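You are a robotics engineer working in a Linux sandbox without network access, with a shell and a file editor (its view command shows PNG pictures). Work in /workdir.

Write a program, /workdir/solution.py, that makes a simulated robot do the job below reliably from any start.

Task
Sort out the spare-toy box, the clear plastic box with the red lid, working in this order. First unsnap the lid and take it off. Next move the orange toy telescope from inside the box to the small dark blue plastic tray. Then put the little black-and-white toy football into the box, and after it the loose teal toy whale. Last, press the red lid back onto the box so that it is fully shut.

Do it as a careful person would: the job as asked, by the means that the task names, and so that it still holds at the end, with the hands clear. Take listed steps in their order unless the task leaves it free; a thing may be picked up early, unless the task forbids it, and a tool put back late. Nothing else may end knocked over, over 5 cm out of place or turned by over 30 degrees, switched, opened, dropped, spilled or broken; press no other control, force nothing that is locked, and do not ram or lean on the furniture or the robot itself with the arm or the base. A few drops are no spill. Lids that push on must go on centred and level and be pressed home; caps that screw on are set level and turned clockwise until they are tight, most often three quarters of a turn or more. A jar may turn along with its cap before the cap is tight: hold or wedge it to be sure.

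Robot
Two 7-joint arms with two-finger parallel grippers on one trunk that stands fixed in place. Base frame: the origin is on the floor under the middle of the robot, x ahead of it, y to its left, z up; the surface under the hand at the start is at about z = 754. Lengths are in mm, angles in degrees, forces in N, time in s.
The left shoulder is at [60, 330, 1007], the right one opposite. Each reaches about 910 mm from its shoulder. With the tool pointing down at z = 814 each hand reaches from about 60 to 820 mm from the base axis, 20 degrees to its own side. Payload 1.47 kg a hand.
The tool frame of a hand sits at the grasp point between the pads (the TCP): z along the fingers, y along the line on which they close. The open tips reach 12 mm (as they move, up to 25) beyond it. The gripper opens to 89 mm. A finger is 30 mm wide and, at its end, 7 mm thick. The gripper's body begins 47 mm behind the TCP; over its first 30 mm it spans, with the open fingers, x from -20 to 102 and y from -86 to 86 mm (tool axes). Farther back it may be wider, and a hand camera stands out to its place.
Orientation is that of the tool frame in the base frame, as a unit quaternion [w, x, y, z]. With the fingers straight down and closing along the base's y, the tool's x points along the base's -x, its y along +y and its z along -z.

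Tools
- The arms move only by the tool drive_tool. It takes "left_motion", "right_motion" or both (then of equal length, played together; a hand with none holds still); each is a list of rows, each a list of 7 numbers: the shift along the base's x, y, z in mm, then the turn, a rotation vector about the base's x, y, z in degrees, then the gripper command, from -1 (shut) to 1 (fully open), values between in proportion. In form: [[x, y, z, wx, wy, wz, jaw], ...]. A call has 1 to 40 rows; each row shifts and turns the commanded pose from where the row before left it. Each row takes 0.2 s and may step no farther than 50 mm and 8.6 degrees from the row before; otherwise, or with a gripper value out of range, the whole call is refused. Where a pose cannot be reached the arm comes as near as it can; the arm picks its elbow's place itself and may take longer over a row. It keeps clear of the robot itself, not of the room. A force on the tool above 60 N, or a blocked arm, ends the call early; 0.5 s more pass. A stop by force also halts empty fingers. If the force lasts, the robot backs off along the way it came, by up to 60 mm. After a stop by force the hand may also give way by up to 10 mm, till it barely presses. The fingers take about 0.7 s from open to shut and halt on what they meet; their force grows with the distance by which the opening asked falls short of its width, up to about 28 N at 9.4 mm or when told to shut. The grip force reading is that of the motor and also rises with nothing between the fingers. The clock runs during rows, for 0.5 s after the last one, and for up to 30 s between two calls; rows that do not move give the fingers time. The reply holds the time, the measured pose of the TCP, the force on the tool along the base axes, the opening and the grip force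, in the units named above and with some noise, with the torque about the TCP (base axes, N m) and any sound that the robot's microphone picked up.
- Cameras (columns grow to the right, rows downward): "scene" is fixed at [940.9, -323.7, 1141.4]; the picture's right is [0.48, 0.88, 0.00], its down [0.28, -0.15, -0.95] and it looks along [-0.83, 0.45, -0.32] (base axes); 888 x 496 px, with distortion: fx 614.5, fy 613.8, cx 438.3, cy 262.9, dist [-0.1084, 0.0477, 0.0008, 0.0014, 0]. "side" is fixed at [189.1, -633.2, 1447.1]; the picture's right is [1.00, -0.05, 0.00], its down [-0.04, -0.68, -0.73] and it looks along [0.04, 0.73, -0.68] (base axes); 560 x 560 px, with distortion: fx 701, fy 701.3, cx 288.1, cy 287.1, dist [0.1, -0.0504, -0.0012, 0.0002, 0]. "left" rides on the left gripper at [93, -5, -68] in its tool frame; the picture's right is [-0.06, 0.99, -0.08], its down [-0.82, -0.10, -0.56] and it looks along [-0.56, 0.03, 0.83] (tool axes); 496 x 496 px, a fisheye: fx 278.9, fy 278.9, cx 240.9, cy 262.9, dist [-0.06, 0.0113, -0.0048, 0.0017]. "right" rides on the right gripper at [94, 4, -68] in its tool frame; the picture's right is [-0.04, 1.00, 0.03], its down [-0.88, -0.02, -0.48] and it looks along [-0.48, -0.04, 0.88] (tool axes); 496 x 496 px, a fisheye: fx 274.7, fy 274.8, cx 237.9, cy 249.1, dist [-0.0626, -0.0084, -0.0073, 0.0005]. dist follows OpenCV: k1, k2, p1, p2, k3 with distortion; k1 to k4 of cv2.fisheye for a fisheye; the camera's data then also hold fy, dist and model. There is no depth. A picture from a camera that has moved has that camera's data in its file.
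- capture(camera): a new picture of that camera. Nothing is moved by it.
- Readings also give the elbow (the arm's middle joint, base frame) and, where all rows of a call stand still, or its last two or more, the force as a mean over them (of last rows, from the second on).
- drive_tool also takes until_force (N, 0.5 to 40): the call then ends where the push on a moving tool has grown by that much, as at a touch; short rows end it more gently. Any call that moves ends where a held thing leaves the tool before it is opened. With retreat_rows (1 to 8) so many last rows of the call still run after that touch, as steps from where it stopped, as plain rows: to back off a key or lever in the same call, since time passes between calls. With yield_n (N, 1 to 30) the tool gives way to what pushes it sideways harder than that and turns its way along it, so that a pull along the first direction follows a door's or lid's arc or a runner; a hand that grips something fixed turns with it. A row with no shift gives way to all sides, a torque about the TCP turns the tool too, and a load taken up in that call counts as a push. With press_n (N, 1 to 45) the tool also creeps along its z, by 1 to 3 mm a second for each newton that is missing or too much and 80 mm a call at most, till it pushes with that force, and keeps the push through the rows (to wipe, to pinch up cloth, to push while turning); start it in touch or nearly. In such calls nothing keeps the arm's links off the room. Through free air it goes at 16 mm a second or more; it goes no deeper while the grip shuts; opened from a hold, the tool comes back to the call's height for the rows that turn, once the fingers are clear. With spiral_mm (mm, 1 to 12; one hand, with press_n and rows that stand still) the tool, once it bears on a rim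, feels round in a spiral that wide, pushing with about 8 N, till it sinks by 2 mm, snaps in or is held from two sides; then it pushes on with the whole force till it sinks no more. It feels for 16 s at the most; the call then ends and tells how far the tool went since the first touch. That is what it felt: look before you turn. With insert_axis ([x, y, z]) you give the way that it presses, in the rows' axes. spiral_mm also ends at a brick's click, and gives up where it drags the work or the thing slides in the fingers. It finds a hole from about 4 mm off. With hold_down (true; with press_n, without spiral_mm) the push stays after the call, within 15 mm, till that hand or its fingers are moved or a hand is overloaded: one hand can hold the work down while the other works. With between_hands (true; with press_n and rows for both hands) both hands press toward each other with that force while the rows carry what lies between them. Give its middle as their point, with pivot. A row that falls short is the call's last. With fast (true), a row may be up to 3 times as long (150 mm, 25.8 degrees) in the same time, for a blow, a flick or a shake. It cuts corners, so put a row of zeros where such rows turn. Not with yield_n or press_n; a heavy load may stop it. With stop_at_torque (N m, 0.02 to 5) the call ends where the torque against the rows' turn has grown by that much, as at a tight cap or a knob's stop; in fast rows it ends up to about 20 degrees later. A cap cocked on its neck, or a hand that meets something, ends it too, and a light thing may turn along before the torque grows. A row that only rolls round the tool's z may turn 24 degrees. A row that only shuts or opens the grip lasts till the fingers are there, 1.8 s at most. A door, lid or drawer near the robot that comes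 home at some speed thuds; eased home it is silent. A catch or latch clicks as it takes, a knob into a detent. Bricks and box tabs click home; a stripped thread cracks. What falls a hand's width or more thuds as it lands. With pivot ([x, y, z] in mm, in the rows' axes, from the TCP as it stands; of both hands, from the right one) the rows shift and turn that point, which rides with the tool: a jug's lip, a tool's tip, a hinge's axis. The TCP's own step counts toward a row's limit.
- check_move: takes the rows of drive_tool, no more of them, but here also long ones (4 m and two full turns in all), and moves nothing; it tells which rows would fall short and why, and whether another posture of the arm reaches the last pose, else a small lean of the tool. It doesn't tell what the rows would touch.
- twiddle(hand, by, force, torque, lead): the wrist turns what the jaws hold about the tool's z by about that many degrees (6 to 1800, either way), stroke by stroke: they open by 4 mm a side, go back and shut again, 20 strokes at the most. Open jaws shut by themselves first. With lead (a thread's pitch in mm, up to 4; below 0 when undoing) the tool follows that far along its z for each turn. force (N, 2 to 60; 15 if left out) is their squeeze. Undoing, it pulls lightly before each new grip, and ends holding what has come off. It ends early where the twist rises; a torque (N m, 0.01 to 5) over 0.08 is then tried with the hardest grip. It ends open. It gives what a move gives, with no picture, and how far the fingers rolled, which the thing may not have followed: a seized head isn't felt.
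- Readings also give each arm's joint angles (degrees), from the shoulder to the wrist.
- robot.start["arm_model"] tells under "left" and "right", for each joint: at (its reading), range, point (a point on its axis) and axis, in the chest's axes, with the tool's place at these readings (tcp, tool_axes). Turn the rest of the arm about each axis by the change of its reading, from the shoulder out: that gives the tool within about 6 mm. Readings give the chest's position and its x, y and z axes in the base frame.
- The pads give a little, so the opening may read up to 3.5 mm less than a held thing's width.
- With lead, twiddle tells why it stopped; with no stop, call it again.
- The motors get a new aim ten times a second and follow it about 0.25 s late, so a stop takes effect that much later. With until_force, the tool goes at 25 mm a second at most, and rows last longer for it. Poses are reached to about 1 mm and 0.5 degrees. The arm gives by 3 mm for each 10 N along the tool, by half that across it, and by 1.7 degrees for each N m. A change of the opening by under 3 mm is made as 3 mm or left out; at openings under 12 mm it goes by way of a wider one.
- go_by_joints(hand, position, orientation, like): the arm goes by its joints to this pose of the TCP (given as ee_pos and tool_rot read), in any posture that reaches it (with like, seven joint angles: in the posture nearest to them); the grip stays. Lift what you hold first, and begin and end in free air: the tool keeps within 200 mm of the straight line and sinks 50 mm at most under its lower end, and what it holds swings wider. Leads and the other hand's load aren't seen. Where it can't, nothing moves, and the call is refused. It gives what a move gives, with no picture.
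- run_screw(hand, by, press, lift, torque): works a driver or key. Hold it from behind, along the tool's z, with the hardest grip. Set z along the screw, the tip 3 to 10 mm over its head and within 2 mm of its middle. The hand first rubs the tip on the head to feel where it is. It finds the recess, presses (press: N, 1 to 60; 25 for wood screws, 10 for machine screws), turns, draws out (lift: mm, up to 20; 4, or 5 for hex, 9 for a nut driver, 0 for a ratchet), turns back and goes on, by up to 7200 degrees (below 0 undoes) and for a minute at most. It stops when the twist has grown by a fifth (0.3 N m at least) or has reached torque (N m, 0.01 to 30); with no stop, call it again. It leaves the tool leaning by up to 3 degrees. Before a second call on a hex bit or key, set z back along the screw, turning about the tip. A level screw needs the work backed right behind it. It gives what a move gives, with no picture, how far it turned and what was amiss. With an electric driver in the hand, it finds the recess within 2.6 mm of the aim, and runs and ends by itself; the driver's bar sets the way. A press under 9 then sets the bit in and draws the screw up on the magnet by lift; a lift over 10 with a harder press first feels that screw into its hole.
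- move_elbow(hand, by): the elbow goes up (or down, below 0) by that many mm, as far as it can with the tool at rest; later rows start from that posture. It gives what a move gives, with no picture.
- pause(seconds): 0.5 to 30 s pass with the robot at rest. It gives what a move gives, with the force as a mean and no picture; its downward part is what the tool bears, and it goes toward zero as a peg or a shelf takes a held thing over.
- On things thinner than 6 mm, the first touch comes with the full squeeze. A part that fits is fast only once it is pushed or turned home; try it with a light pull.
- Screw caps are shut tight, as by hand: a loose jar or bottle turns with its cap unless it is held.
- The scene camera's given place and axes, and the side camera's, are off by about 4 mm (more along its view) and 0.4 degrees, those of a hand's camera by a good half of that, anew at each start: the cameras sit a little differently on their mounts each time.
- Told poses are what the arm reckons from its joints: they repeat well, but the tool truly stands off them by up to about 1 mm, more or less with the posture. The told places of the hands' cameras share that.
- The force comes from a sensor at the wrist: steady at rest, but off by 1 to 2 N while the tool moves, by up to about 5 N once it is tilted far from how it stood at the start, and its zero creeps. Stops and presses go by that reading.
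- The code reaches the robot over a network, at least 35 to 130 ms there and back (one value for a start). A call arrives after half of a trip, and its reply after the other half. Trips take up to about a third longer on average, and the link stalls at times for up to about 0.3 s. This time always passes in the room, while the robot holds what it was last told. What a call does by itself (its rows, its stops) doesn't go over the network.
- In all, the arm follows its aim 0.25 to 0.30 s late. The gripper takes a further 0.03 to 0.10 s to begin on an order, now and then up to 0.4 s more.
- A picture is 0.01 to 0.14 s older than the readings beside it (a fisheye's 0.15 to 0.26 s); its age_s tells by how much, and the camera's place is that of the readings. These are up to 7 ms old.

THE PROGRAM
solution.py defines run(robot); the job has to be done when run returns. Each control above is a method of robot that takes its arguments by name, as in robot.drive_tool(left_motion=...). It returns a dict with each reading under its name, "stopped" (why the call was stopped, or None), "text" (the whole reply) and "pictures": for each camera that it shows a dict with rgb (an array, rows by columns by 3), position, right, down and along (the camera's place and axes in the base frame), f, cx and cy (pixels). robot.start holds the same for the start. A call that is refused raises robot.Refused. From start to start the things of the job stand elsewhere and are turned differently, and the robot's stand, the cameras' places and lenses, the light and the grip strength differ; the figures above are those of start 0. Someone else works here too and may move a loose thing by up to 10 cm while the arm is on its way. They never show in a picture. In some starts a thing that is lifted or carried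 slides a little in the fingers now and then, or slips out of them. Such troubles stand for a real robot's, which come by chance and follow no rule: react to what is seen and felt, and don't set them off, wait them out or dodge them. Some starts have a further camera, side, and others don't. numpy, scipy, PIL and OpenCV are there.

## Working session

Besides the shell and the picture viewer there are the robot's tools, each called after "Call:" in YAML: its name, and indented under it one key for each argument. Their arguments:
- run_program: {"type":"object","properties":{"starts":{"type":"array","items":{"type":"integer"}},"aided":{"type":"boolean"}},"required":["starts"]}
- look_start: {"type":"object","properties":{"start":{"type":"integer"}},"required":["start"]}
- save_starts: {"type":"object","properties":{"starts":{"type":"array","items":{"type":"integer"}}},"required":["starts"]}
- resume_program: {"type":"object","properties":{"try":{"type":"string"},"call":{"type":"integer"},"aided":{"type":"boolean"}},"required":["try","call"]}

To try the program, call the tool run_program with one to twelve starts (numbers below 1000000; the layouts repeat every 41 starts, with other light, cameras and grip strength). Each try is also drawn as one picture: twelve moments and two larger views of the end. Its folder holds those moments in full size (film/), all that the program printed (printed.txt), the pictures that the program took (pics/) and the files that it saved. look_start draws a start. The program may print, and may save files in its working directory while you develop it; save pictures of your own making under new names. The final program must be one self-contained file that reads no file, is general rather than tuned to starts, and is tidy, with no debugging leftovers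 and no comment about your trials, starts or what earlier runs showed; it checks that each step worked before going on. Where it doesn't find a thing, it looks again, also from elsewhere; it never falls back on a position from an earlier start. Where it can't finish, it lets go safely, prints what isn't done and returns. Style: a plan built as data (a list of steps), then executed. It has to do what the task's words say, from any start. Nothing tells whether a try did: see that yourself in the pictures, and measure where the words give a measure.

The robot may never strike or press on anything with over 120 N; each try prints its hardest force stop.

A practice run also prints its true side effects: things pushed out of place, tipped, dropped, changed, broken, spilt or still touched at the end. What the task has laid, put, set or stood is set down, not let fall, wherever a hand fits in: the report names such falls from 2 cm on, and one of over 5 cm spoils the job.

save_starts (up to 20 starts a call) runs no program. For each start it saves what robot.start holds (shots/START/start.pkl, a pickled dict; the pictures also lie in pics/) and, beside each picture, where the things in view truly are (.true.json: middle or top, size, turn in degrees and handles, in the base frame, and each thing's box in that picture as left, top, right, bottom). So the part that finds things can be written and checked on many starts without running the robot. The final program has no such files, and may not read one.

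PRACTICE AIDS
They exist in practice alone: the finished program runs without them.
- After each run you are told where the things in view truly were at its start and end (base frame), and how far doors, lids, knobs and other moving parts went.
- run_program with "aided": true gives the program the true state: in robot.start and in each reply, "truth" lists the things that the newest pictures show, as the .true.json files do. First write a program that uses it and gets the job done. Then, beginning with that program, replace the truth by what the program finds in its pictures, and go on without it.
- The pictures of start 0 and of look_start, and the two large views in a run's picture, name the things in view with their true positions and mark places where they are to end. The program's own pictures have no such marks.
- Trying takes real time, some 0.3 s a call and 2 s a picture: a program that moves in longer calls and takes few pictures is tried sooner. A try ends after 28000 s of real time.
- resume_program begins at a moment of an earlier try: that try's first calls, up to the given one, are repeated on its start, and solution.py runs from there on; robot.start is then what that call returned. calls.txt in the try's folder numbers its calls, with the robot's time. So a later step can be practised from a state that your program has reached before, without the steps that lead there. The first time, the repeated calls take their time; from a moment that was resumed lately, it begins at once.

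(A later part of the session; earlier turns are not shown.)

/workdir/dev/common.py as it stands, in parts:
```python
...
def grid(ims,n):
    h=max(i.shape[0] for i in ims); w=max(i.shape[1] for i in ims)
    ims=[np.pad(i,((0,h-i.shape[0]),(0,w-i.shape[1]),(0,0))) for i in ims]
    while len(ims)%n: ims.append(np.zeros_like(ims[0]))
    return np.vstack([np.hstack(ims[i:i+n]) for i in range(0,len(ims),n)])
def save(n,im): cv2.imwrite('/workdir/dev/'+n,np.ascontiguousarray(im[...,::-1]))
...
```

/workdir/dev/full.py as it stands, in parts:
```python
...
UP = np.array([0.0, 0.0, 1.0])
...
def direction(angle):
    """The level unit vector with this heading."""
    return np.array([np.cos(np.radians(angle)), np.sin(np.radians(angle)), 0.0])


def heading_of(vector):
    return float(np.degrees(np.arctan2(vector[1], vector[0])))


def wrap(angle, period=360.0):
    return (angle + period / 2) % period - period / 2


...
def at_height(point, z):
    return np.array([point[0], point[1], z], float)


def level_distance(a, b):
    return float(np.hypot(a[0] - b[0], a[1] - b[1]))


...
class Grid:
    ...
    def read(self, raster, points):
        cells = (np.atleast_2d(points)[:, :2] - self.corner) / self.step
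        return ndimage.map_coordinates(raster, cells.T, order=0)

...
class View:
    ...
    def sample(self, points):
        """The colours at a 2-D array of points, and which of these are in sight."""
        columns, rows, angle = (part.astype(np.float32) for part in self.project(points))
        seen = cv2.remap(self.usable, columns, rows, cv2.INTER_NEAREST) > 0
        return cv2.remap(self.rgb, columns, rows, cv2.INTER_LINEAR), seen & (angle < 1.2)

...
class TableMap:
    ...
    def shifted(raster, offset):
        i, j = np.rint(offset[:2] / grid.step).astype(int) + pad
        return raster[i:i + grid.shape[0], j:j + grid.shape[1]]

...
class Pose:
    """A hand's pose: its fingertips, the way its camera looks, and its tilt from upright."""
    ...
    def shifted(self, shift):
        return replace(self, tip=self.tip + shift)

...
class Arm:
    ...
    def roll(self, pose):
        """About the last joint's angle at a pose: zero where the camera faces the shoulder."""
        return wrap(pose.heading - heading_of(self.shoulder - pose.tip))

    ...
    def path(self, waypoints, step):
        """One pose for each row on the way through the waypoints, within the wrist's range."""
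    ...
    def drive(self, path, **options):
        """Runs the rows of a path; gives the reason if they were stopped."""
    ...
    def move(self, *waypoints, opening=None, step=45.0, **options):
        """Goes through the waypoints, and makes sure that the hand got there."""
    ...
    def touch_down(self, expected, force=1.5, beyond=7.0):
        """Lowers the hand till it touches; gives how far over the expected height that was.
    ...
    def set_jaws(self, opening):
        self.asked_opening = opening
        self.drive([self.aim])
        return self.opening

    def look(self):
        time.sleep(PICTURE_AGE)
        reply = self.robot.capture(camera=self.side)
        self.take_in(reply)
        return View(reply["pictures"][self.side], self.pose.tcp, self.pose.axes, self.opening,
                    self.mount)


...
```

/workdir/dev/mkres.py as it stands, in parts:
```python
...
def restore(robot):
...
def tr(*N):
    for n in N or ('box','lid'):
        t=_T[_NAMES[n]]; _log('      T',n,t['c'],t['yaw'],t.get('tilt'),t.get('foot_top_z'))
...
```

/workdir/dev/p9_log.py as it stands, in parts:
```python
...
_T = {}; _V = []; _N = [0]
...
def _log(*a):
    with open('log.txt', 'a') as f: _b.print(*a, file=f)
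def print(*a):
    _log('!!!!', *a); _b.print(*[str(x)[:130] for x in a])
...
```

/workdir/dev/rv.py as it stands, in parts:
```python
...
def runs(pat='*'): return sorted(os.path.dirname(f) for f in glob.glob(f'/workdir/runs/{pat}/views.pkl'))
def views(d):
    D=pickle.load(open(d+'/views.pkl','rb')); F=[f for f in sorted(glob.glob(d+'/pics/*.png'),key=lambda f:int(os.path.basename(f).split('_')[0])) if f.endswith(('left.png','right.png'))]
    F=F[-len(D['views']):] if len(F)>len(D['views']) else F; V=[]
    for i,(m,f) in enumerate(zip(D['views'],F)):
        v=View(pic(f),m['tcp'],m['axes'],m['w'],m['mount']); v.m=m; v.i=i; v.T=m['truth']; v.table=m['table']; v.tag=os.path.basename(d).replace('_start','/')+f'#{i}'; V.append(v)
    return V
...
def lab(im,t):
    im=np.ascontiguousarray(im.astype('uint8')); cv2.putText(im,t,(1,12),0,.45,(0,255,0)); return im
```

```bash
cd /workdir/dev && cat lg; ./lg 019 11 | sed -n '/whale into/,/press the lid/p' | cut -c1-200; ls ../runs/019_start11/pics | head -50; cat rv.py; cat common.py | head -60
```

```text
#!/bin/bash
cat /workdir/runs/$1*start$2/log.txt | sed 's/  */ /g; s/\[ /[/g; s/ \]/]/g; s/\.\([] ]\)/\1/g; s/\.0\b//g; s/-0\([] ]\)/0\1/g; s/spare toy //; s/stopped in row \([0-9]*\) ([a-z]* hand): the held thing left.*/LOST r\1/' | if [ -z "$3" ]; then sed 's/ q \[[^]]*\]//'; else cat; fi
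==== put the whale into the box
68 133.9 travel<locate R [507.1 -84.7 844.1] h-33 F [0.4 0.2 0] w39.6 
69 LOOK #14 right
 spot whale [478.1 -59.5 767.2] h139.2 tilt[0 0] s0.76 ERR [-0.9 2.5] 83.2
70 135.2 pick<move_toy R [471.5 -58 832.3] h-41 F [0.5 -0.3 0] w44.9 
71 140.6 pick<move_toy R [472.4 -57.3 757.9] h-41 F [0.3 0.3 0.1] w44.9 TOUCH
72 141.6 pick<move_toy R [472.2 -57.5 758.9] h-41 F [0.3 0.3 -0.3] w44.9 
73 142.8 pick<move_toy R [475 -55.3 765.9] h-41 F [1.5 0.9 9.9] w15.1 
 TRUTH toy whale [476 -65 843] 31 20 [829, 857]
74 144.6 pick<move_toy R [471.9 -58.3 844.4] h-41 F [0.5 0.1 -0.4] w13.3 
 TRUTH toy whale [406 64 843] -26 20 [829, 857]
75 146.8 travel<locate R [407.8 70.8 844.5] h-98 F [0.4 0 -0.3] w13.3 
76 LOOK #15 right
 spot box [413.7 110.1 820.2] h-8 tilt[0 0] s1.00 ERR [-0.3 -0.9] 0
 spot football [384 112.5 768.7] h0 tilt[0 0] s0.99 ERR [-1 -2.5] 78
 TRUTH toy whale [441 98 830] -26 20 [816, 844]
77 148.5 put<move_toy R [443.3 105.5 831.8] h-98 F [0.2 0.1 -0.1] w13.3 
 TRUTH toy whale [441 98 774] -26 20 [761, 788]
78 152.1 put<move_toy R [443.6 104.7 775.7] h-98 F [0.3 0.6 0.2] w13.3 TOUCH
79 153.1 put<move_toy R [443.5 105.2 775.7] h-98 F [0.2 0.4 0.2] w13.3 TOUCH
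 TRUTH toy whale [440 99 843] -26 20 [829, 857]
80 154.7 put<move_toy R [442.8 106.1 844.4] h-98 F [0.3 0 -0.2] w13.3 
 TRUTH toy whale [406 64 842] -26 20 [829, 856]
81 155.9 travel<locate R [408 71.3 843.7] h-98 F [0.5 0 0] w13.3 
82 LOOK #16 right
 spot box [413.7 111 820.1] h-8 tilt[0 0] s1.00 ERR [-0.3 0] 0
 spot football [383.8 113.3 768.7] h0 tilt[0 0] s0.98 ERR [-1.2 -1.7] 78
 TRUTH toy whale [441 100 831] -26 20 [817, 845]
83 157.4 put<move_toy R [443.9 107.3 832.4] h-98 F [0.6 -0.1 -0.1] w13.3 
 TRUTH toy whale [441 100 774] -26 20 [761, 788]
84 160.9 put<move_toy R [443.4 107.2 775.6] h-98 F [0.3 0.6 0.7] w13.3 TOUCH
85 161.9 put<move_toy R [443.6 106.9 775.6] h-98 F [0.6 0.2 0.1] w13.3 TOUCH
 TRUTH toy whale [441 100 843] -26 20 [829, 857]
86 163.5 put<move_toy R [443.3 107.1 844.6] h-98 F [-0.1 0.3 -0.2] w13.3 
 TRUTH toy whale [405 64 843] -26 20 [829, 856]
87 164.7 travel<locate R [407.5 71.5 843.9] h-98 F [0.6 0.2 0.2] w13.3 
88 LOOK #17 right
 spot box [413.8 111 820.1] h-8 tilt[0 0] s1.00 ERR [-0.2 0] 0
 spot football [384.3 113.5 768.7] h0 tilt[0 0] s0.99 ERR [-0.7 -1.5] 78
 TRUTH toy whale [441 99 829] -26 20 [816, 843]
89 166.3 put<move_toy R [443.2 106.3 830.9] h-98 F [0.5 0.3 -0.4] w13.3 
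 TRUTH toy whale [441 99 774] -26 20 [760, 788]
90 169.8 put<move_toy R [443.9 106.6 775.6] h-98 F [0.5 0.5 0.5] w13.3 TOUCH
91 170.8 put<move_toy R [443.5 107 775.4] h-98 F [0.4 0.5 -0.1] w13.3 TOUCH
 TRUTH toy whale [440 99 843] -26 20 [830, 857]
92 172.4 put<move_toy R [442.6 106.5 844.4] h-98 F [0.1 0.1 -0.5] w13.3 
!!!! put the whale into the box: there is no room for the whale in the box
 TRUTH toy whale [518 -43 844] -40 20 [830, 857]
93 174.3 travel<set_toy_aside R [521.8 -36.5 844.9] h-112 F [-0.1 0.3 -0.3] w13.3 
 TRUTH toy whale [517 -44 770] -40 20 [757, 784]
94 178.6 set_toy_aside<let_go R [521.4 -37.4 771.3] h-112 F [0.5 0.5 0.5] w13.3 TOUCH
95 179.6 set_toy_aside<let_go R [521.8 -37 771.2] h-112 F [0.2 0 0.7] w13.3 TOUCH
 TRUTH toy whale [519 -44 767] -36 0 [759, 774]
96 180.6 release<set_toy_aside R [521.8 -37 771.2] h-112 F [0.5 0.4 0] w24.5 
97 182 release<set_toy_aside R [522.2 -37.3 843.9] h-112 F [0.3 0.5 -0.5] w24.5 
98 184.4 travel<locate R [553.1 -62.2 843.9] h-41 F [0.1 0.3 -0.1] w40.5 
99 LOOK #18 right
 spot whale [518.9 -41.6 767.2] h-135.8 tilt[0 0] s0.78 ERR [-0.1 2.4] 80.2
100 187.7 pick<move_toy R [521.6 -35.5 832.2] h-136 F [0.3 0.1 0] w45.2 
101 193.2 pick<move_toy R [522.1 -35.2 757.8] h-136 F [0.5 0.2 0.3] w45.2 TOUCH
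102 193.9 pick<move_toy R [521.8 -35.5 759] h-136 F [0.5 0.3 -0.1] w45.2 
 TRUTH toy whale [523 -38 772] -63 28 [755, 789]
103 194.9 pick<move_toy R [522.8 -34.1 762.9] h-136 F [-0.3 0.2 5.8] w19.2 
 TRUTH toy whale [522 -38 854] -63 29 [836, 871]
104 196.7 pick<move_toy R [521.7 -35 844.7] h-136 F [0.2 0.1 -0.3] w19.2 
 TRUTH toy whale [411 69 854] -25 29 [836, 871]
105 198.6 travel<locate R [408.5 71.7 844.7] h-98 F [0.5 0.2 -0.2] w19.2 
106 LOOK #19 right
 spot box [413.5 111.3 820.3] h-7.9 tilt[0 0] s1.00 ERR [-0.5 -0.7] 0.1
 spot football [383.9 113.9 768.7] h0 tilt[0 0] s0.98 ERR [-1.1 -2.1] 78
 TRUTH toy whale [447 104 841] -25 29 [823, 858]
107 200 put<move_toy R [444.3 107.2 832.1] h-98 F [0.3 -0.2 0.1] w19.2 
 TRUTH toy whale [446 105 776] -25 29 [758, 793]
108 204.7 put<move_toy R [443.5 107.6 767.2] h-98 F [0.8 0.5 0.2] w19.2 TOUCH
 TRUTH toy whale [440 101 771] -20 0 [763, 778]
109 205.7 release<put R [443.4 107.6 767.1] h-98 F [0.5 0.4 0] w29.9 
110 207.1 release<put R [443.4 106.8 844] h-98 F [0.4 0.3 -0.3] w29.9 
111 208.1 travel<locate R [408 71.5 843.8] h-98 F [0.6 0.4 0] w29.9 
112 LOOK #20 right
 spot box [413.8 110.9 820.6] h-7.9 tilt[0 0] s1.00 ERR [-0.2 -1.1] 0.1
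 spot whale [441.5 101.2 767.2] h60.1 tilt[0 0] s0.78 ERR [1.5 0.2] 80.1
 table 759.2 mounts [-1.2 0 -1.4 0 0 0] [-3.1 0.5 3.1 0.3 0.1 0.1]
==== press the lid back onto the box
000_left.json
000_left.png
000_right.json
000_right.png
000_scene.json
000_scene.png
000_side.json
000_side.png
001_left.json
001_left.png
002_right.json
002_right.png
004_left.json
004_left.png
007_right.json
007_right.png
009_left.json
009_left.png
013_left.json
013_left.png
015_left.json
015_left.png
046_left.json
046_left.png
050_right.json
050_right.png
059_right.json
059_right.png
066_right.json
066_right.png
069_right.json
069_right.png
078_right.json
078_right.png
085_right.json
085_right.png
087_right.json
087_right.png
096_right.json
096_right.png
103_right.json
103_right.png
110_right.json
110_right.png
123_right.json
123_right.png
131_right.json
131_right.png
138_right.json
138_right.png
from common import *
import common,sys,os
exec(open('/workdir/dev/p1_head.py').read()+open('/workdir/dev/p2_find.py').read()+open('/workdir/dev/p3_arm.py').read()+open('/workdir/dev/p4_job.py').read())
np.set_printoptions(precision=1,suppress=True,linewidth=200)
NAMES = {'lid': 'lid', 'box': 'spare toy box', 'tray': 'toy tray', 'telescope': 'toy telescope', 'football': 'toy football', 'whale': 'toy whale'}
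def runs(pat='*'): return sorted(os.path.dirname(f) for f in glob.glob(f'/workdir/runs/{pat}/views.pkl'))
def views(d):
    D=pickle.load(open(d+'/views.pkl','rb')); F=[f for f in sorted(glob.glob(d+'/pics/*.png'),key=lambda f:int(os.path.basename(f).split('_')[0])) if f.endswith(('left.png','right.png'))]
    F=F[-len(D['views']):] if len(F)>len(D['views']) else F; V=[]
    for i,(m,f) in enumerate(zip(D['views'],F)):
        v=View(pic(f),m['tcp'],m['axes'],m['w'],m['mount']); v.m=m; v.i=i; v.T=m['truth']; v.table=m['table']; v.tag=os.path.basename(d).replace('_start','/')+f'#{i}'; V.append(v)
    return V
def getmap(d):
    D=pickle.load(open(d+'/views.pkl','rb')); m=TableMap.__new__(TableMap); m.grid=Grid(*WORKSPACE,2.)
    for k,v in D['map'].items(): setattr(m,k,np.unpackbits(v)[:np.prod(m.grid.shape)].reshape(m.grid.shape)>0)
    return m
def draw(v,t,corner,clear,im=None,sc=2,col=(0,255,0)):
    if im is None: im=cv2.resize(v.rgb.astype('uint8'),None,fx=sc,fy=sc,interpolation=cv2.INTER_CUBIC)
    o,n=rounded_outline(t.size,corner,4.); up,lo=(1,4) if clear else (3,17)
    f=(((v.origin-t.centre)@t.axes-o)*n).sum(1)>0
    c,r,_=v.project(t.centre+(o-np.outer(np.where(f,lo,up),UP))@t.axes.T)
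    for a,b in zip(c,r): cv2.circle(im,(int(round((a+.5)*sc-.5)),int(round((b+.5)*sc-.5))),1,col,-1)
    return im
def lab(im,t):
    im=np.ascontiguousarray(im.astype('uint8')); cv2.putText(im,t,(1,12),0,.45,(0,255,0)); return im
import pickle, json, glob, numpy as np, cv2
def load(s):
    d=pickle.load(open(f'/workdir/shots/{s}/start.pkl','rb'))
    T={}
    for f in glob.glob(f'/workdir/shots/{s}/pics/*.true.json'):
        for t in json.load(open(f))['things']:
            T.setdefault(t['name'],t)
    return d,T
S=[s for s in range(30) if s not in (23,27)]
def grid(ims,n):
    h=max(i.shape[0] for i in ims); w=max(i.shape[1] for i in ims)
    ims=[np.pad(i,((0,h-i.shape[0]),(0,w-i.shape[1]),(0,0))) for i in ims]
    while len(ims)%n: ims.append(np.zeros_like(ims[0]))
    return np.vstack([np.hstack(ims[i:i+n]) for i in range(0,len(ims),n)])
def save(n,im): cv2.imwrite('/workdir/dev/'+n,np.ascontiguousarray(im[...,::-1]))
def project(p,P):
    d=np.asarray(P,float)-p['position']
    x,y,z=d@p['right'],d@p['down'],d@p['along']
    k=p['dist']
    if p['model']=='fisheye':
        r=np.hypot(x,y); t=np.arctan2(r,z); t2=t*t
        s=t*(1+t2*(k[0]+t2*(k[1]+t2*(k[2]+t2*k[3]))))/np.maximum(r,1e-9)
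        u,v=x*s,y*s; ok=t<1.15
    else:
        x=x/z;y=y/z;r2=x*x+y*y
        s=1+r2*(k[0]+r2*(k[1]+r2*k[4]))
        u=x*s+2*k[2]*x*y+k[3]*(r2+2*x*x); v=y*s+k[2]*(r2+2*y*y)+2*k[3]*x*y; ok=(z>0)&(r2<1.2)
    u=p['f']*u+p['cx']; v=p['fy']*v+p['cy']
    return np.where(ok,u,-1e3),np.where(ok,v,-1e3)
def ortho(p,z,x0,x1,y0,y1,res):
    X,Y=np.meshgrid(np.arange(x0,x1,res),np.arange(y0,y1,res),indexing='ij')
    u,v=project(p,np.stack([X,Y,np.full(X.shape,z,float)],-1))
    return cv2.remap(p['rgb'],u.astype('f'),v.astype('f'),cv2.INTER_CUBIC)
def pic(f):
    p=json.load(open(f[:-4]+'.json'))
    p={k:(np.array(v) if isinstance(v,list) else v) for k,v in p.items()}
    p['rgb']=cv2.imread(f)[...,::-1].copy(); return p
def ray(p,u,v):
    K=np.array([[p['f'],0,p['cx']],[0,p['fy'],p['cy']],[0,0,1.]])
    pts=np.array([[[u,v]]],float)
    n=(cv2.fisheye.undistortPoints(pts,K,np.array(p['dist'],float)) if p['model']=='fisheye' else cv2.undistortPoints(pts,K,np.array(p['dist'],float)))[0,0]
    d=n[0]*p['right']+n[1]*p['down']+p['along']; return d/np.linalg.norm(d)
def onz(p,u,v,z):
    d=ray(p,u,v); return p['position']+d*(z-p['position'][2])/d[2]
def plane(p,o,a,b,ra,rb,res):
    A,B=np.meshgrid(np.arange(*ra,res),np.arange(*rb,res))
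    u,v=project(p,np.array(o)+A[...,None]*a+B[...,None]*b)
    im=cv2.remap(p['rgb'],u.astype('f'),v.astype('f'),cv2.INTER_CUBIC)
    for x in range(int(np.ceil(ra[0]/10))*10,ra[1],10):
        for y in range(int(np.ceil(rb[0]/10))*10,rb[1],10):
            cv2.circle(im,(int((x-ra[0])/res),int((y-rb[0])/res)),2 if x%50==0 and y%50==0 else 0,(0,255,0),-1)
    return im
```

```bash
cd /workdir/dev && ./lg 019 15 | sed -n '/whale into/,$p' | cut -c1-200 | head -30; cat ../shots/15/*true.json 2>/dev/null | head -c 1500; ls ../shots ../shots/15 ../shots/15/pics
```

```text
==== put the whale into the box
68 136.5 travel<locate R [472.2 19.5 842.5] h-73 F [-0.1 0.1 -0.2] w39.6 
69 LOOK #14 right
 spot whale [466 57.9 765.6] h106.8 tilt[0 0] s0.66 ERR [1 1.9] 81.8
 spot box NONE
70 138.3 pick<move_toy R [461.8 63.5 830.6] h-73 F [0.2 0.4 -0.1] w44.4 
71 141.8 pick<move_toy R [461.2 62.5 774.1] h-73 F [-0.2 -0.1 0.6] w44.4 TOUCH
72 142.8 pick<move_toy R [461.8 63.5 774.3] h-73 F [0 0.2 0.3] w44.4 TOUCH
73 145 pick<move_toy R [461.7 62.3 842.2] h-73 F [0.1 0 -0.4] w44.4 
!!!! put the whale into the box: the fingers did not get down beside the whale
74 146 travel<locate R [477 18.2 842] h-73 F [0.1 -0.1 -0.6] w39.6 
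75 LOOK #15 right
 spot whale [459.9 56.3 765.6] h106.3 tilt[0 0] s0.66 ERR [-5.1 0.3] 81.3
 spot box NONE
76 147.4 pick<move_toy R [461.8 61.7 829.9] h-74 F [0.3 -0.1 -0.2] w44.4 
77 151 pick<move_toy R [461.3 62.1 774.4] h-74 F [0 -0.1 0.4] w44.4 TOUCH
78 152 pick<move_toy R [461.6 62.3 774.4] h-74 F [0 0.2 0.2] w44.4 TOUCH
79 153.4 pick<move_toy R [461.9 62 842.4] h-74 F [0.1 0.2 -0.7] w44.4 
!!!! put the whale into the box: the fingers did not get down beside the whale
80 154.4 travel<locate R [470.7 17.7 843.1] h-74 F [0 0.4 -0.5] w39.6 
81 LOOK #16 right
 spot whale [459.9 56.3 765.6] h105.5 tilt[0 0] s0.64 ERR [-5.1 0.3] 80.5
 spot box NONE
82 155.8 pick<move_toy R [462 62.1 830.7] h-74 F [0.1 0.3 -0.1] w44.4 
83 159.3 pick<move_toy R [462 62.1 774.2] h-74 F [-0.1 0.4 0.5] w44.4 TOUCH
84 160.4 pick<move_toy R [462.4 62.1 774.4] h-75 F [0.1 0.1 0.2] w44.4 TOUCH
85 161.8 pick<move_toy R [462.2 62.4 842.1] h-75 F [0.2 0 -0.5] w44.4 
!!!! put the whale into the box: the fingers did not get down beside the whale
86 162.9 travel<locate R [470.7 17.6 842.5] h-74 F [0.1 0.1 -0.2] w39.6 
87 LOOK #17 right
../shots:
0
1
10
11
12
13
14
15
16
17
18
19
2
20
21
22
24
25
26
28
29
3
4
5
6
7
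8
9

../shots/15:
pics
start.pkl

../shots/15/pics:
000_left.json
000_left.png
000_left.true.json
000_right.json
000_right.png
000_right.true.json
000_scene.json
000_scene.png
000_scene.true.json
000_side.json
000_side.png
000_side.true.json
```

```bash
cd /workdir/dev && cat > w1.py <<'E'
from rv import *
ims=[]
for d in runs('01[89]*'):
    for v in views(d):
        if v.m['who'].startswith('locate<locate_toy') and 'toy whale' in v.T:
            t=v.T['toy whale']
            if level_distance(t['c'],v.tcp)<60 and t['c'][2]<v.table+12:
                u=direction(t['yaw']); w=direction(t['yaw']+90)
                A,B=np.meshgrid(np.arange(-30,30,.25),np.arange(30,-30,-.25))
                im,_=v.sample(at_height(t['c'],v.table+8)+A[...,None]*u+B[...,None]*w)
                im=im.astype('uint8').copy()
                for a in range(0,241,40):
                    for b in range(0,241,40): cv2.circle(im,(a,b),1,(255,255,0),-1)
                ims.append(lab(im,v.tag+' %d'%wrap(heading_of(v.origin-t['c'])-t['yaw']))); print(v.tag,t.get('size'),t.get('foot_top_z'),round(v.table,1),{k:x for k,x in t.items() if k not in ('c','name','size','foot_top_z','centre','box')})
                break
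save('a.png',grid(ims,4))
E
python3 w1.py
```

```text
018/1#20 [25.0, 39.0, 15.0] [740.0, 755.0] 740.3 {'yaw': 153.0, 'tilt': 0}
018/10#14 [25.0, 39.0, 15.0] [757.0, 772.0] 757.2 {'yaw': 32.0, 'tilt': 0}
018/20#14 [25.0, 39.0, 15.0] [747.0, 762.0] 747.3 {'yaw': -4.0, 'tilt': 0}
018/21#16 [25.0, 39.0, 15.0] [755.0, 770.0] 755.5 {'yaw': -71.0, 'tilt': 0}
018/5#11 [25.0, 39.0, 15.0] [756.0, 771.0] 756.5 {'yaw': -74.0, 'tilt': 0}
018/9#14 [25.0, 39.0, 15.0] [754.0, 769.0] 754.6 {'yaw': -113.0, 'tilt': 0}
019/0#14 [25.0, 39.0, 15.0] [754.0, 770.0] 754.7 {'yaw': -35.0, 'tilt': 0}
019/11#14 [25.0, 39.0, 15.0] [759.0, 774.0] 759.2 {'yaw': 56.0, 'tilt': 0}
019/14#15 [25.0, 39.0, 15.0] [760.0, 775.0] 761.1 {'yaw': 55.0, 'tilt': 0}
019/15#14 [25.0, 39.0, 15.0] [757.0, 772.0] 757.6 {'yaw': 25.0, 'tilt': 0}
019/16#14 [25.0, 39.0, 15.0] [759.0, 774.0] 759.3 {'yaw': 150.0, 'tilt': 0}
019/2#14 [25.0, 39.0, 15.0] [757.0, 772.0] 757.6 {'yaw': 163.0, 'tilt': 0}
019/24#14 [25.0, 39.0, 15.0] [750.0, 765.0] 750.3 {'yaw': -2.0, 'tilt': 0}
019/28#14 [25.0, 39.0, 15.0] [745.0, 760.0] 745.4 {'yaw': -85.0, 'tilt': 0}
019/3#14 [25.0, 39.0, 15.0] [759.0, 774.0] 759.3 {'yaw': -164.0, 'tilt': 0}
019/7#14 [25.0, 39.0, 15.0] [748.0, 763.0] 749.0 {'yaw': 69.0, 'tilt': 0}
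```

View /workdir/dev/a.png

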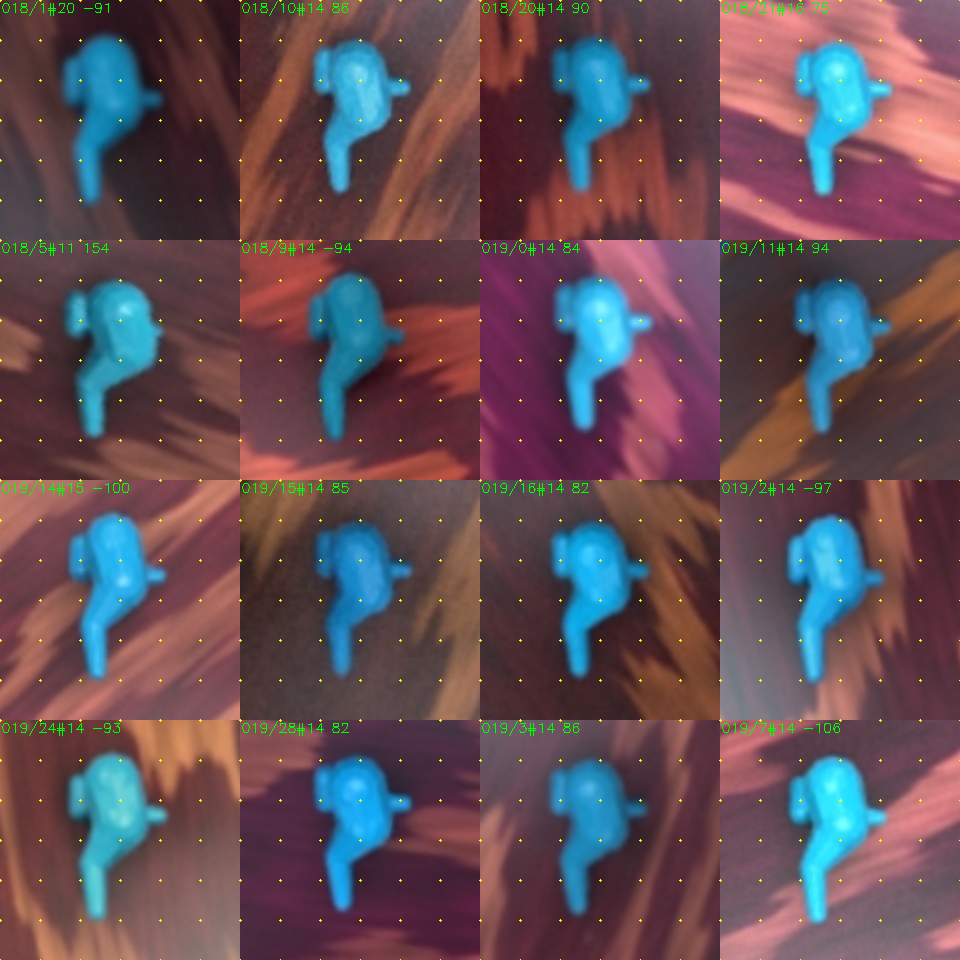

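```bash
cd /workdir/runs && for f in $(grep -l 'T whale' */log.txt); do echo $f; grep -E 'CASE|T whale|w[0-9.]+ ' $f | awk '/CASE/{printf "\n%s :",$0} /T whale/{printf " |%s", $0} /set_jaws|  R /{match($0,/w[0-9.]+/); printf " %s", substr($0,RSTART,RLENGTH)}' | sed 's/  */ /g' | cut -c1-260; done; nproc
```

```text
015_start6/log.txt

CASE 90 7 2 1 : w38.4 w38.4 w38.4 w24.9 | T whale [ 516. -100. 766.] 148.0 0 [759.0, 774.0] w24.9 | T whale [ 516. -101. 787.] 147.0 0 [780.0, 795.0] w24.9 w36.4 w36.4
CASE 90 7 -3 1 : w36.4 w36.4 w36.4 w24.9 | T whale [ 519. -102. 767.] 147.0 2 [759.0, 775.0] w24.9 | T whale [ 519. -102. 788.] 148.0 2 [780.0, 796.0] w24.9 w36.7 w36.7
CASE 82 7 -3 0 : w36.7 w36.7 w25.5 | T whale [ 522. -103. 766.] 147.0 0 [759.0, 774.0] w25.5 | T whale [ 522. -103. 788.] 147.0 0 [780.0, 795.0] w25.5 w37.2 w37.2
CASE 90 7 2 0 : w37.2 w37.2 w24.9 | T whale [ 521. -102. 766.] 146.0 0 [759.0, 774.0] w24.9 | T whale [ 520. -102. 787.] 147.0 0 [780.0, 795.0] w24.9 w36.7 w36.7
CASE 98 4 -3 0.5 : w36.7 w36.7 w36.7 w24.4 | T whale [ 523. -104. 766.] 146.0 0 [759.0, 774.0] w24.4 | T whale [ 523. -104. 788.] 145.0 0 [780.0, 795.0] w24.4 w36.1 w36.1
CASE 5 1 -3 2.5 : w54.0 w54.3 w54.0 w39.2 | T whale [ 522. -104. 766.] 145.0 0 [759.0, 774.0] w39.2 | T whale [ 522. -105. 788.] 145.0 0 [781.0, 796.0] w39.2 w50.7 w50.7
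CASE -8 3 -3 2.5 : w54.0 w54.0 w54.0 w39.5 | T whale [ 520. -107. 767.] 142.0 6 [758.0, 776.0] w39.5 | T whale [ 520. -109. 789.] 143.0 6 [780.0, 798.0] w39.5 w51.5 w51.5
CASE 15 -1 -3 2.5 : w54.3 w54.3 w54.3 w38.4 | T whale [ 520. -106. 766.] 143.0 0 [759.0, 774.0] w38.4 | T whale [ 519. -106. 788.] 144.0 0 [781.0, 796.0] w38.4 w50.1 w50.1
2
```

```bash
cd /workdir/dev && cat > x3.py <<'E'
HULL=np.array([(-12,16),(-12,7),(-8,-7),(-7.5,-19),(-4.5,-19),(-3,-8),(6,-3),(7,4),(12,7),(5,14),(3,18),(-2,20),(-7,17)],float)
def run(robot):
    J=restore(robot); R=J.right; J.lid_shut=False
    for rel,along,lat,op,up in CASES:
        v=R.look(); t=_T['toy whale']; _log('CASE',rel,along,lat,op,up); tr('whale'); h=t['yaw']+rel
        if abs(R.roll(Pose(t['c'],h)))>100: h+=180
        p=Pose(at_height(t['c']+along*direction(t['yaw']+90)+lat*direction(t['yaw']),J.table+26),h)
        R.move(p,opening=op)
        if R.touch_down(J.table,beyond=9)>5:
            R.move(p.shifted(15*UP)); continue
        if up: R.move(R.aim.shifted(up*UP))
        R.set_jaws(0); tr('whale')
        if R.drive(R.path([p,p.shifted((0,-60,0)),p],30)): continue
        tr('whale'); R.touch_down(J.table+1); R.set_jaws(R.opening+12); R.move(p.shifted(15*UP))
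CASES=[(0,0,-4,55,2.5),(-10,0,-4,55,2.5),(10,0,-4,55,2.5),(-25,0,-4,55,2.5),(25,0,-4,55,2.5),(80,-12,-2,36,.5),(70,-12,-2,36,.5),(90,-12,-1,36,.5),(90,-24,-6,24,0),(-45,0,-3,52,2),(45,0,-3,48,1.5),(90,7,0,38,0),(100,2,0,38,0),(60,2,-1,42,1)]
E
python3 mkres.py x3.py 019_start11:14
```

```text
1324 full.py
019_start11:14 resume at call 69
```

Call:
resume_program:
  try: "019_start11"
  call: 69
  aided: true

```text
start 11: the program ran to its end; ended at 271 s after 98 calls; force stops 0; side effects: none; picture: runs/020_start11/film.png
truly, at the start (base frame, mm): spare toy box middle [411.0, 112.0, 789.0], turned 164.0 degrees; toy telescope middle [411.0, 112.0, 773.0], turned 74.0 degrees; toy tray top [364.0, -82.0, 763.0], turned 28.0 degrees; toy football middle [464.0, -164.0, 767.0], turned -152.0 degrees; spares box top [411.0, 112.0, 763.0], turned 164.0 degrees; toy whale middle [479.0, -62.0, 767.0], turned 56.0 degrees; lid middle [411.0, 112.0, 818.0], turned 164.0 degrees; small tray middle [364.0, -82.0, 772.0], turned 28.0 degrees; flask cup middle [623.0, -338.0, 991.0], turned 93.0 degrees; vacuum flask middle [623.0, -338.0, 886.0], turned 93.0 degrees; ink-stained blank top left dust flap middle [584.0, 397.0, 760.0], turned to -0.0 degrees (shut -30.0, open 110.0); ink-stained blank top lid tab middle [555.0, 430.0, 759.0], turned to 0.0 degrees (shut 0.0, open 90.0); ink-stained blank top lid middle [568.0, 435.0, 759.0], turned to 90.0 degrees (shut 0.0, open 100.0); wrapped card stack middle [711.0, 235.0, 792.0], turned 160.0 degrees; wrapped card stack middle [711.0, 234.0, 783.0], turned 161.0 degrees; ink-stained blank top right dust flap middle [564.0, 456.0, 761.0], turned to 0.0 degrees (shut -30.0, open 110.0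)
truly, at the end (base frame, mm): spare toy box middle [414.0, 111.0, 789.0], turned 172.0 degrees; toy telescope middle [375.0, -75.0, 773.0], turned 28.0 degrees; toy tray top [368.0, -78.0, 763.0], turned 28.0 degrees; toy football middle [385.0, 115.0, 771.0], turned -78.0 degrees; spares box top [414.0, 111.0, 763.0], turned 172.0 degrees; toy whale middle [459.0, -96.0, 767.0], turned -167.0 degrees; small tray middle [368.0, -78.0, 772.0], turned 28.0 degrees; toy spade middle [700.0, -134.0, 762.0], turned 169.0 degrees; toy bear middle [710.0, -21.0, 766.0], turned -132.0 degrees; toy dinosaur middle [720.0, -140.0, 765.0], turned 99.0 degrees; toy fish middle [724.0, -56.0, 766.0], turned -67.0 degrees; toy horse middle [726.0, -5.0, 764.0], turned 133.0 degrees; bag of toys middle [735.0, -21.0, 765.0]; vacuum flask middle [623.0, -338.0, 886.0], turned 93.0 degrees; toy bear middle [745.0, -132.0, 765.0], turned 139.0 degrees; toy fish middle [740.0, -40.0, 766.0], turned 129.0 degrees
truly, parts that move: ink-stained blank top left dust flap turns from -30 (shut) to 110 (open) degrees: -0 at the start, -0 to -0 on the way, -0 at the end; ink-stained blank top lid tab turns from 0 (shut) to 90 (open) degrees: 0 at the start, 0 to 0 on the way, 0 at the end; ink-stained blank top lid turns from 0 (shut) to 100 (open) degrees: 90 at the start, 90 to 90 on the way, 90 at the end; ink-stained blank top right dust flap turns from -30 (shut) to 110 (open) degrees: 0 at the start, 0 to 0 on the way, 0 at the end; ink-stained blank front panel turns from 1 (shut) to 179 (open) degrees: 3 at the start, 3 to 3 on the way, 3 at the end; ink-stained blank side panel turns from 3 (shut) to 90 (open) degrees: 3 at the start, 3 to 3 on the way, 3 at the end
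```

```bash
cd /workdir/dev && cat > cs <<'E'
./lg $1 $2 | grep -E 'CASE|T whale|w[0-9.]+ ' | awk '/CASE/{printf "\n%s :",$0} /T whale/{sub(/T whale/,"");printf " |%s", $0} / R \[/{match($0,/w[0-9.]+/); w=substr($0,RSTART,RLENGTH); if(w!=l)printf " %s", w; l=w; if($0~/LOST/)printf " LOST"}' | sed 's/  */ /g' | cut -c1-260
E
chmod +x cs; ./cs 020 11
```

```text
CASE 0 0 -4 55 2.5 : | [479 -62 767] 56 0 [759, 774] w54.7 w54.4 w54.7 w39.3 | [480 -63 767] 56 0 [759, 774] | [479 -63 793] 56 0 [785, 800] w50.8
CASE -10 0 -4 55 2.5 : | [479 -63 767] 56 0 [759, 774] w54.7 w55.3 w54.7 w40 | [480 -64 767] 56 0 [759, 774] | [480 -64 794] 55 0 [786, 801] w51.7
CASE 10 0 -4 55 2.5 : | [480 -63 767] 55 0 [759, 774] w54.4 w54.7 w54.4 w38.8 | [480 -64 767] 56 0 [759, 774] | [480 -65 793] 56 0 [786, 801] w50.3
CASE -25 0 -4 55 2.5 : | [480 -64 767] 55 0 [759, 774] w55.3 w0 | [452 -94 767] 168 0 [759, 774] | [452 -94 767] 168 0 [759, 774] w11.6 w12.1
CASE 25 0 -4 55 2.5 : | [452 -94 767] 168 0 [759, 774] w54.4 w54.7 w54.4
CASE 80 -12 -2 36 0.5 : | [452 -94 767] 168 0 [759, 774] w35.5
CASE 70 -12 -2 36 0.5 : | [452 -94 767] 168 0 [759, 774]
CASE 90 -12 -1 36 0.5 : | [452 -94 767] 168 0 [759, 774]
CASE 90 -24 -6 24 0 : | [452 -94 767] 168 0 [759, 774] w23.6
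CASE -45 0 -3 52 2 : | [452 -94 767] 168 0 [759, 774] w51.7 w24.5 | [458 -96 767] -156 4 [759, 776] | [459 -97 794] -156 4 [785, 802] w36.7
CASE 45 0 -3 48 1.5 : | [459 -97 767] -156 0 [759, 774] w47.9
CASE 90 7 0 38 0 : | [459 -97 767] -156 0 [759, 774] w38.1 w19.6 | [460 -96 770] -168 17 [758, 782] w19.2 | [457 -97 791] -167 17 [779, 803] w31.3
CASE 100 2 0 38 0 : | [459 -96 767] -167 0 [759, 774] w38.1 w19.6 | [459 -96 769] -167 13 [758, 780] | [457 -97 791] -167 12 [780, 801] w31.3
CASE 60 2 -1 42 1 : | [459 -96 767] -167 0 [759, 774] w42.3
```

```bash
cd /workdir/dev && ./lg 020 11 | sed -n '/CASE 25 0/,$p' | grep -E 'CASE|TOUCH' | cut -c1-120; ls ../runs/020_start11/film ../runs/020_start11/pics | head -40
```

```text
CASE 25 0 -4 55 2.5
39 197.1 R [455.1 -94.1 781.6] h-167 F [0.5 0.4 1.3] w54.7 TOUCH
40 198.1 R [455.6 -94.9 781.6] h-167 F [0.2 0.3 0.8] w54.4 TOUCH
CASE 80 -12 -2 36 0.5
44 202.3 R [458.1 -82.5 784.4] h-112 F [0.3 0.2 0.5] w35.5 TOUCH
45 203.2 R [456.8 -83.1 784.5] h-112 F [0.8 0.6 0.5] w35.5 TOUCH
CASE 70 -12 -2 36 0.5
49 206.4 R [456.1 -82.1 784.1] h-122 F [0.6 0.1 0.7] w35.5 TOUCH
50 207.3 R [456.3 -82 784.1] h-122 F [0.6 0.4 0.4] w35.5 TOUCH
CASE 90 -12 -1 36 0.5
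54 210.7 R [455.5 -83 784.5] h-102 F [0.2 0.1 0.5] w35.5 TOUCH
55 211.7 R [455.6 -82.7 784.5] h-102 F [0.3 0.5 0] w35.5 TOUCH
CASE 90 -24 -6 24 0
59 214.6 R [462.2 -71.5 784.9] h-102 F [0.5 0.4 0.1] w23.6 TOUCH
60 215.6 R [462.8 -71.7 785] h-102 F [0.5 0.2 0.8] w23.6 TOUCH
CASE -45 0 -3 52 2
64 224.1 R [454.4 -94.1 756.7] h123 F [0.2 0.2 0.2] w51.7 TOUCH
68 230.7 R [455.2 -94.7 759.5] h123 F [0.4 0.5 0] w24.5 TOUCH
CASE 45 0 -3 48 1.5
73 237.9 R [460.7 -96.6 782.7] h-111 F [0.3 0.3 0.2] w47.9 TOUCH
74 238.9 R [461.2 -96.2 782.7] h-111 F [0.2 -0.3 1.2] w47.9 TOUCH
CASE 90 7 0 38 0
78 245 R [462.5 -102.6 758.7] h-66 F [0.4 0.2 0] w38.1 TOUCH
81 250.6 R [462.1 -103.6 763.7] h-66 F [0.8 0.2 0] w19.2 TOUCH
82 251.6 R [462 -103.6 763.7] h-66 F [0.7 0.3 0.1] w19.2 TOUCH
CASE 100 2 0 38 0
87 257.8 R [459.2 -98 758.6] h-67 F [0.6 0.1 0.4] w38.1 TOUCH
90 263.5 R [459.3 -97.6 763.7] h-67 F [0.3 0 0.1] w19.6 TOUCH
91 264.5 R [459.3 -97.6 763.7] h-67 F [0.6 0 0.1] w19.6 TOUCH
CASE 60 2 -1 42 1
96 269.5 R [461 -97.5 783.6] h-107 F [0.1 -0.1 0.5] w42.3 TOUCH
97 270.4 R [461.2 -97.6 783.7] h-107 F [0.4 0.2 -0.2] w42.3 TOUCH
../runs/020_start11/film:
00_0s.png
01_31s.png
02_50s.png
03_69s.png
04_89s.png
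05_107s.png
06_121s.png
07_141s.png
08_166s.png
09_197s.png
10_233s.png
11_271s.png

../runs/020_start11/pics:
088_right.json
088_right.png
090_right.json
090_right.png
101_right.json
101_right.png
111_right.json
111_right.png
122_right.json
122_right.png
132_right.json
132_right.png
138_right.json
138_right.png
143_right.json
143_right.png
149_right.json
149_right.png
154_right.json
154_right.png
159_right.json
159_right.png
170_right.json
170_right.png
175_right.json
```

```bash
cd /workdir/dev && python3 - <<'E'
s=open('x3.py').read()
s=s[:s.index('CASES=[')]+"CASES=[(0,0,-4,55,2.5),(80,-12,-2,36,.5),(70,-12,-2,36,.5),(90,-12,-1,36,.5),(80,-15,-2,36,.5),(90,-24,-6,24,0),(90,-20,-5,24,0),(18,0,-4,55,2.5),(-16,0,-4,55,2.5),(0,0,-4,47,1.5),(0,0,4,55,2.5),(60,2,-1,42,1),(45,0,-3,48,1.5),(26,0,-4,55,2.5)]\n"
s=s.replace("if R.drive(R.path([p,p.shifted((0,-60,0)),p],30)): continue","p0=p; p=replace(p,tip=at_height((530,-40),p.tip[2]))\n        if R.drive(R.path([p0,p.shifted((0,-60,0)),p],30)): continue")
open('x3.py','w').write(s)
E
python3 mkres.py x3.py 019_start11:14
```

```text
1324 full.py
019_start11:14 resume at call 69
```

Call:
resume_program:
  try: "019_start11"
  call: 69
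  aided: true

```text
start 11: the program ran to its end; ended at 334 s after 124 calls; force stops 0; side effects: none; picture: runs/021_start11/film.png
truly, at the start (base frame, mm): spare toy box middle [411.0, 112.0, 789.0], turned 164.0 degrees; toy telescope middle [411.0, 112.0, 773.0], turned 74.0 degrees; toy tray top [364.0, -82.0, 763.0], turned 28.0 degrees; toy football middle [464.0, -164.0, 767.0], turned -152.0 degrees; spares box top [411.0, 112.0, 763.0], turned 164.0 degrees; toy whale middle [479.0, -62.0, 767.0], turned 56.0 degrees; lid middle [411.0, 112.0, 818.0], turned 164.0 degrees; small tray middle [364.0, -82.0, 772.0], turned 28.0 degrees; flask cup middle [623.0, -338.0, 991.0], turned 93.0 degrees; vacuum flask middle [623.0, -338.0, 886.0], turned 93.0 degrees; ink-stained blank top left dust flap middle [584.0, 397.0, 760.0], turned to -0.0 degrees (shut -30.0, open 110.0); ink-stained blank top lid tab middle [555.0, 430.0, 759.0], turned to 0.0 degrees (shut 0.0, open 90.0); ink-stained blank top lid middle [568.0, 435.0, 759.0], turned to 90.0 degrees (shut 0.0, open 100.0); wrapped card stack middle [711.0, 235.0, 792.0], turned 160.0 degrees; wrapped card stack middle [711.0, 234.0, 783.0], turned 161.0 degrees; ink-stained blank top right dust flap middle [564.0, 456.0, 761.0], turned to 0.0 degrees (shut -30.0, open 110.0)
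truly, at the end (base frame, mm): spare toy box middle [414.0, 111.0, 789.0], turned 172.0 degrees; toy telescope middle [371.0, -79.0, 773.0], turned 28.0 degrees; toy tray top [364.0, -82.0, 763.0], turned 28.0 degrees; toy football middle [385.0, 115.0, 771.0], turned -78.0 degrees; spares box top [414.0, 111.0, 763.0], turned 172.0 degrees; toy whale middle [528.0, -38.0, 767.0], turned -72.0 degrees; small tray middle [364.0, -82.0, 772.0], turned 28.0 degrees; toy bear middle [710.0, -21.0, 766.0], turned -132.0 degrees; toy fish middle [724.0, -56.0, 766.0], turned -67.0 degrees; toy spade middle [700.0, -134.0, 762.0], turned 169.0 degrees; toy horse middle [726.0, -5.0, 764.0], turned 133.0 degrees; bag of toys middle [735.0, -21.0, 765.0]; toy fish middle [740.0, -40.0, 766.0], turned 129.0 degrees; toy dinosaur middle [720.0, -140.0, 765.0], turned 99.0 degrees; toy bear middle [755.0, -30.0, 766.0], turned -138.0 degrees; toy bear middle [745.0, -132.0, 765.0], turned 139.0 degrees
truly, parts that move: ink-stained blank top left dust flap turns from -30 (shut) to 110 (open) degrees: -0 at the start, -0 to -0 on the way, -0 at the end; ink-stained blank top lid tab turns from 0 (shut) to 90 (open) degrees: 0 at the start, 0 to 0 on the way, 0 at the end; ink-stained blank top lid turns from 0 (shut) to 100 (open) degrees: 90 at the start, 90 to 90 on the way, 90 at the end; ink-stained blank top right dust flap turns from -30 (shut) to 110 (open) degrees: 0 at the start, 0 to 0 on the way, 0 at the end
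```

```bash
cd /workdir/dev && ./cs 021 11
```

```text
CASE 0 0 -4 55 2.5 : | [479 -62 767] 56 0 [759, 774] w54.7 w39.3 | [480 -62 767] 56 0 [759, 774] | [532 -38 793] 56 0 [786, 801] w50.8
CASE 80 -12 -2 36 0.5 : | [532 -38 767] 56 0 [759, 774] w36 w12.1 | [532 -36 767] 69 1 [759, 775] | [522 -30 792] 69 1 [784, 800] w23.6
CASE 70 -12 -2 36 0.5 : | [522 -30 767] 69 0 [759, 774] w35.5 w12.1 | [523 -26 767] 73 0 [759, 774] | [520 -30 792] 73 0 [784, 800] w24.5
CASE 90 -12 -1 36 0.5 : | [520 -30 767] 73 0 [759, 774] w35.5 w12.1 | [518 -29 767] 96 3 [759, 775] | [517 -35 793] 96 3 [785, 801] w24.5
CASE 80 -15 -2 36 0.5 : | [517 -35 767] 97 0 [759, 774] w35.5 w10.4 | [515 -32 767] 106 1 [759, 774] | [513 -38 793] 107 1 [785, 801] w22.4
CASE 90 -24 -6 24 0 : | [513 -38 767] 107 0 [759, 774] w6 | [513 -37 767] 103 1 [759, 775] | [506 -41 792] 102 1 [784, 800] w17.7 w18
CASE 90 -20 -5 24 0 : | [506 -40 767] 102 0 [759, 774] w24 w6.5 | [504 -39 767] 98 1 [759, 774] | [508 -39 792] 98 1 [784, 800] w18.9
CASE 18 0 -4 55 2.5 : | [508 -39 767] 98 0 [759, 774] w54.7 w5.6 | [501 -18 772] 12 38 [756, 788] | [521 -15 798] 13 38 [782, 814] w18
CASE -16 0 -4 55 2.5 : | [527 -14 767] 17 0 [759, 774] w54.7 w40 | [527 -14 767] 17 0 [759, 774] | [534 -40 793] 17 0 [786, 801] w51.7
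CASE 0 0 -4 47 1.5 : | [534 -40 767] 17 0 [759, 774] w46.4 w39.3 | [534 -40 767] 17 0 [759, 774] | [534 -40 793] 17 0 [785, 800] w51.2
CASE 0 0 4 55 2.5 : | [534 -39 767] 17 0 [759, 774] w55.3 w39.3 | [534 -40 767] 17 0 [759, 774] | [526 -41 793] 17 0 [786, 801] w50.8
CASE 60 2 -1 42 1 : | [526 -41 767] 17 0 [759, 774] w42 w25.2 | [529 -42 767] 15 0 [759, 774] | [534 -43 792] 15 0 [785, 800] w37.2
CASE 45 0 -3 48 1.5 : | [535 -43 767] 15 0 [759, 774] w47.9 w25.2 | [538 -46 767] 2 1 [759, 775] w22.8 | [536 -43 791] -3 12 [780, 802] w34.9
CASE 26 0 -4 55 2.5 : | [536 -43 767] -4 0 [759, 774] w54.7 w18.4 | [535 -44 772] -71 50 [758, 787] | [533 -42 797] -71 50 [782, 812] w30.4
```

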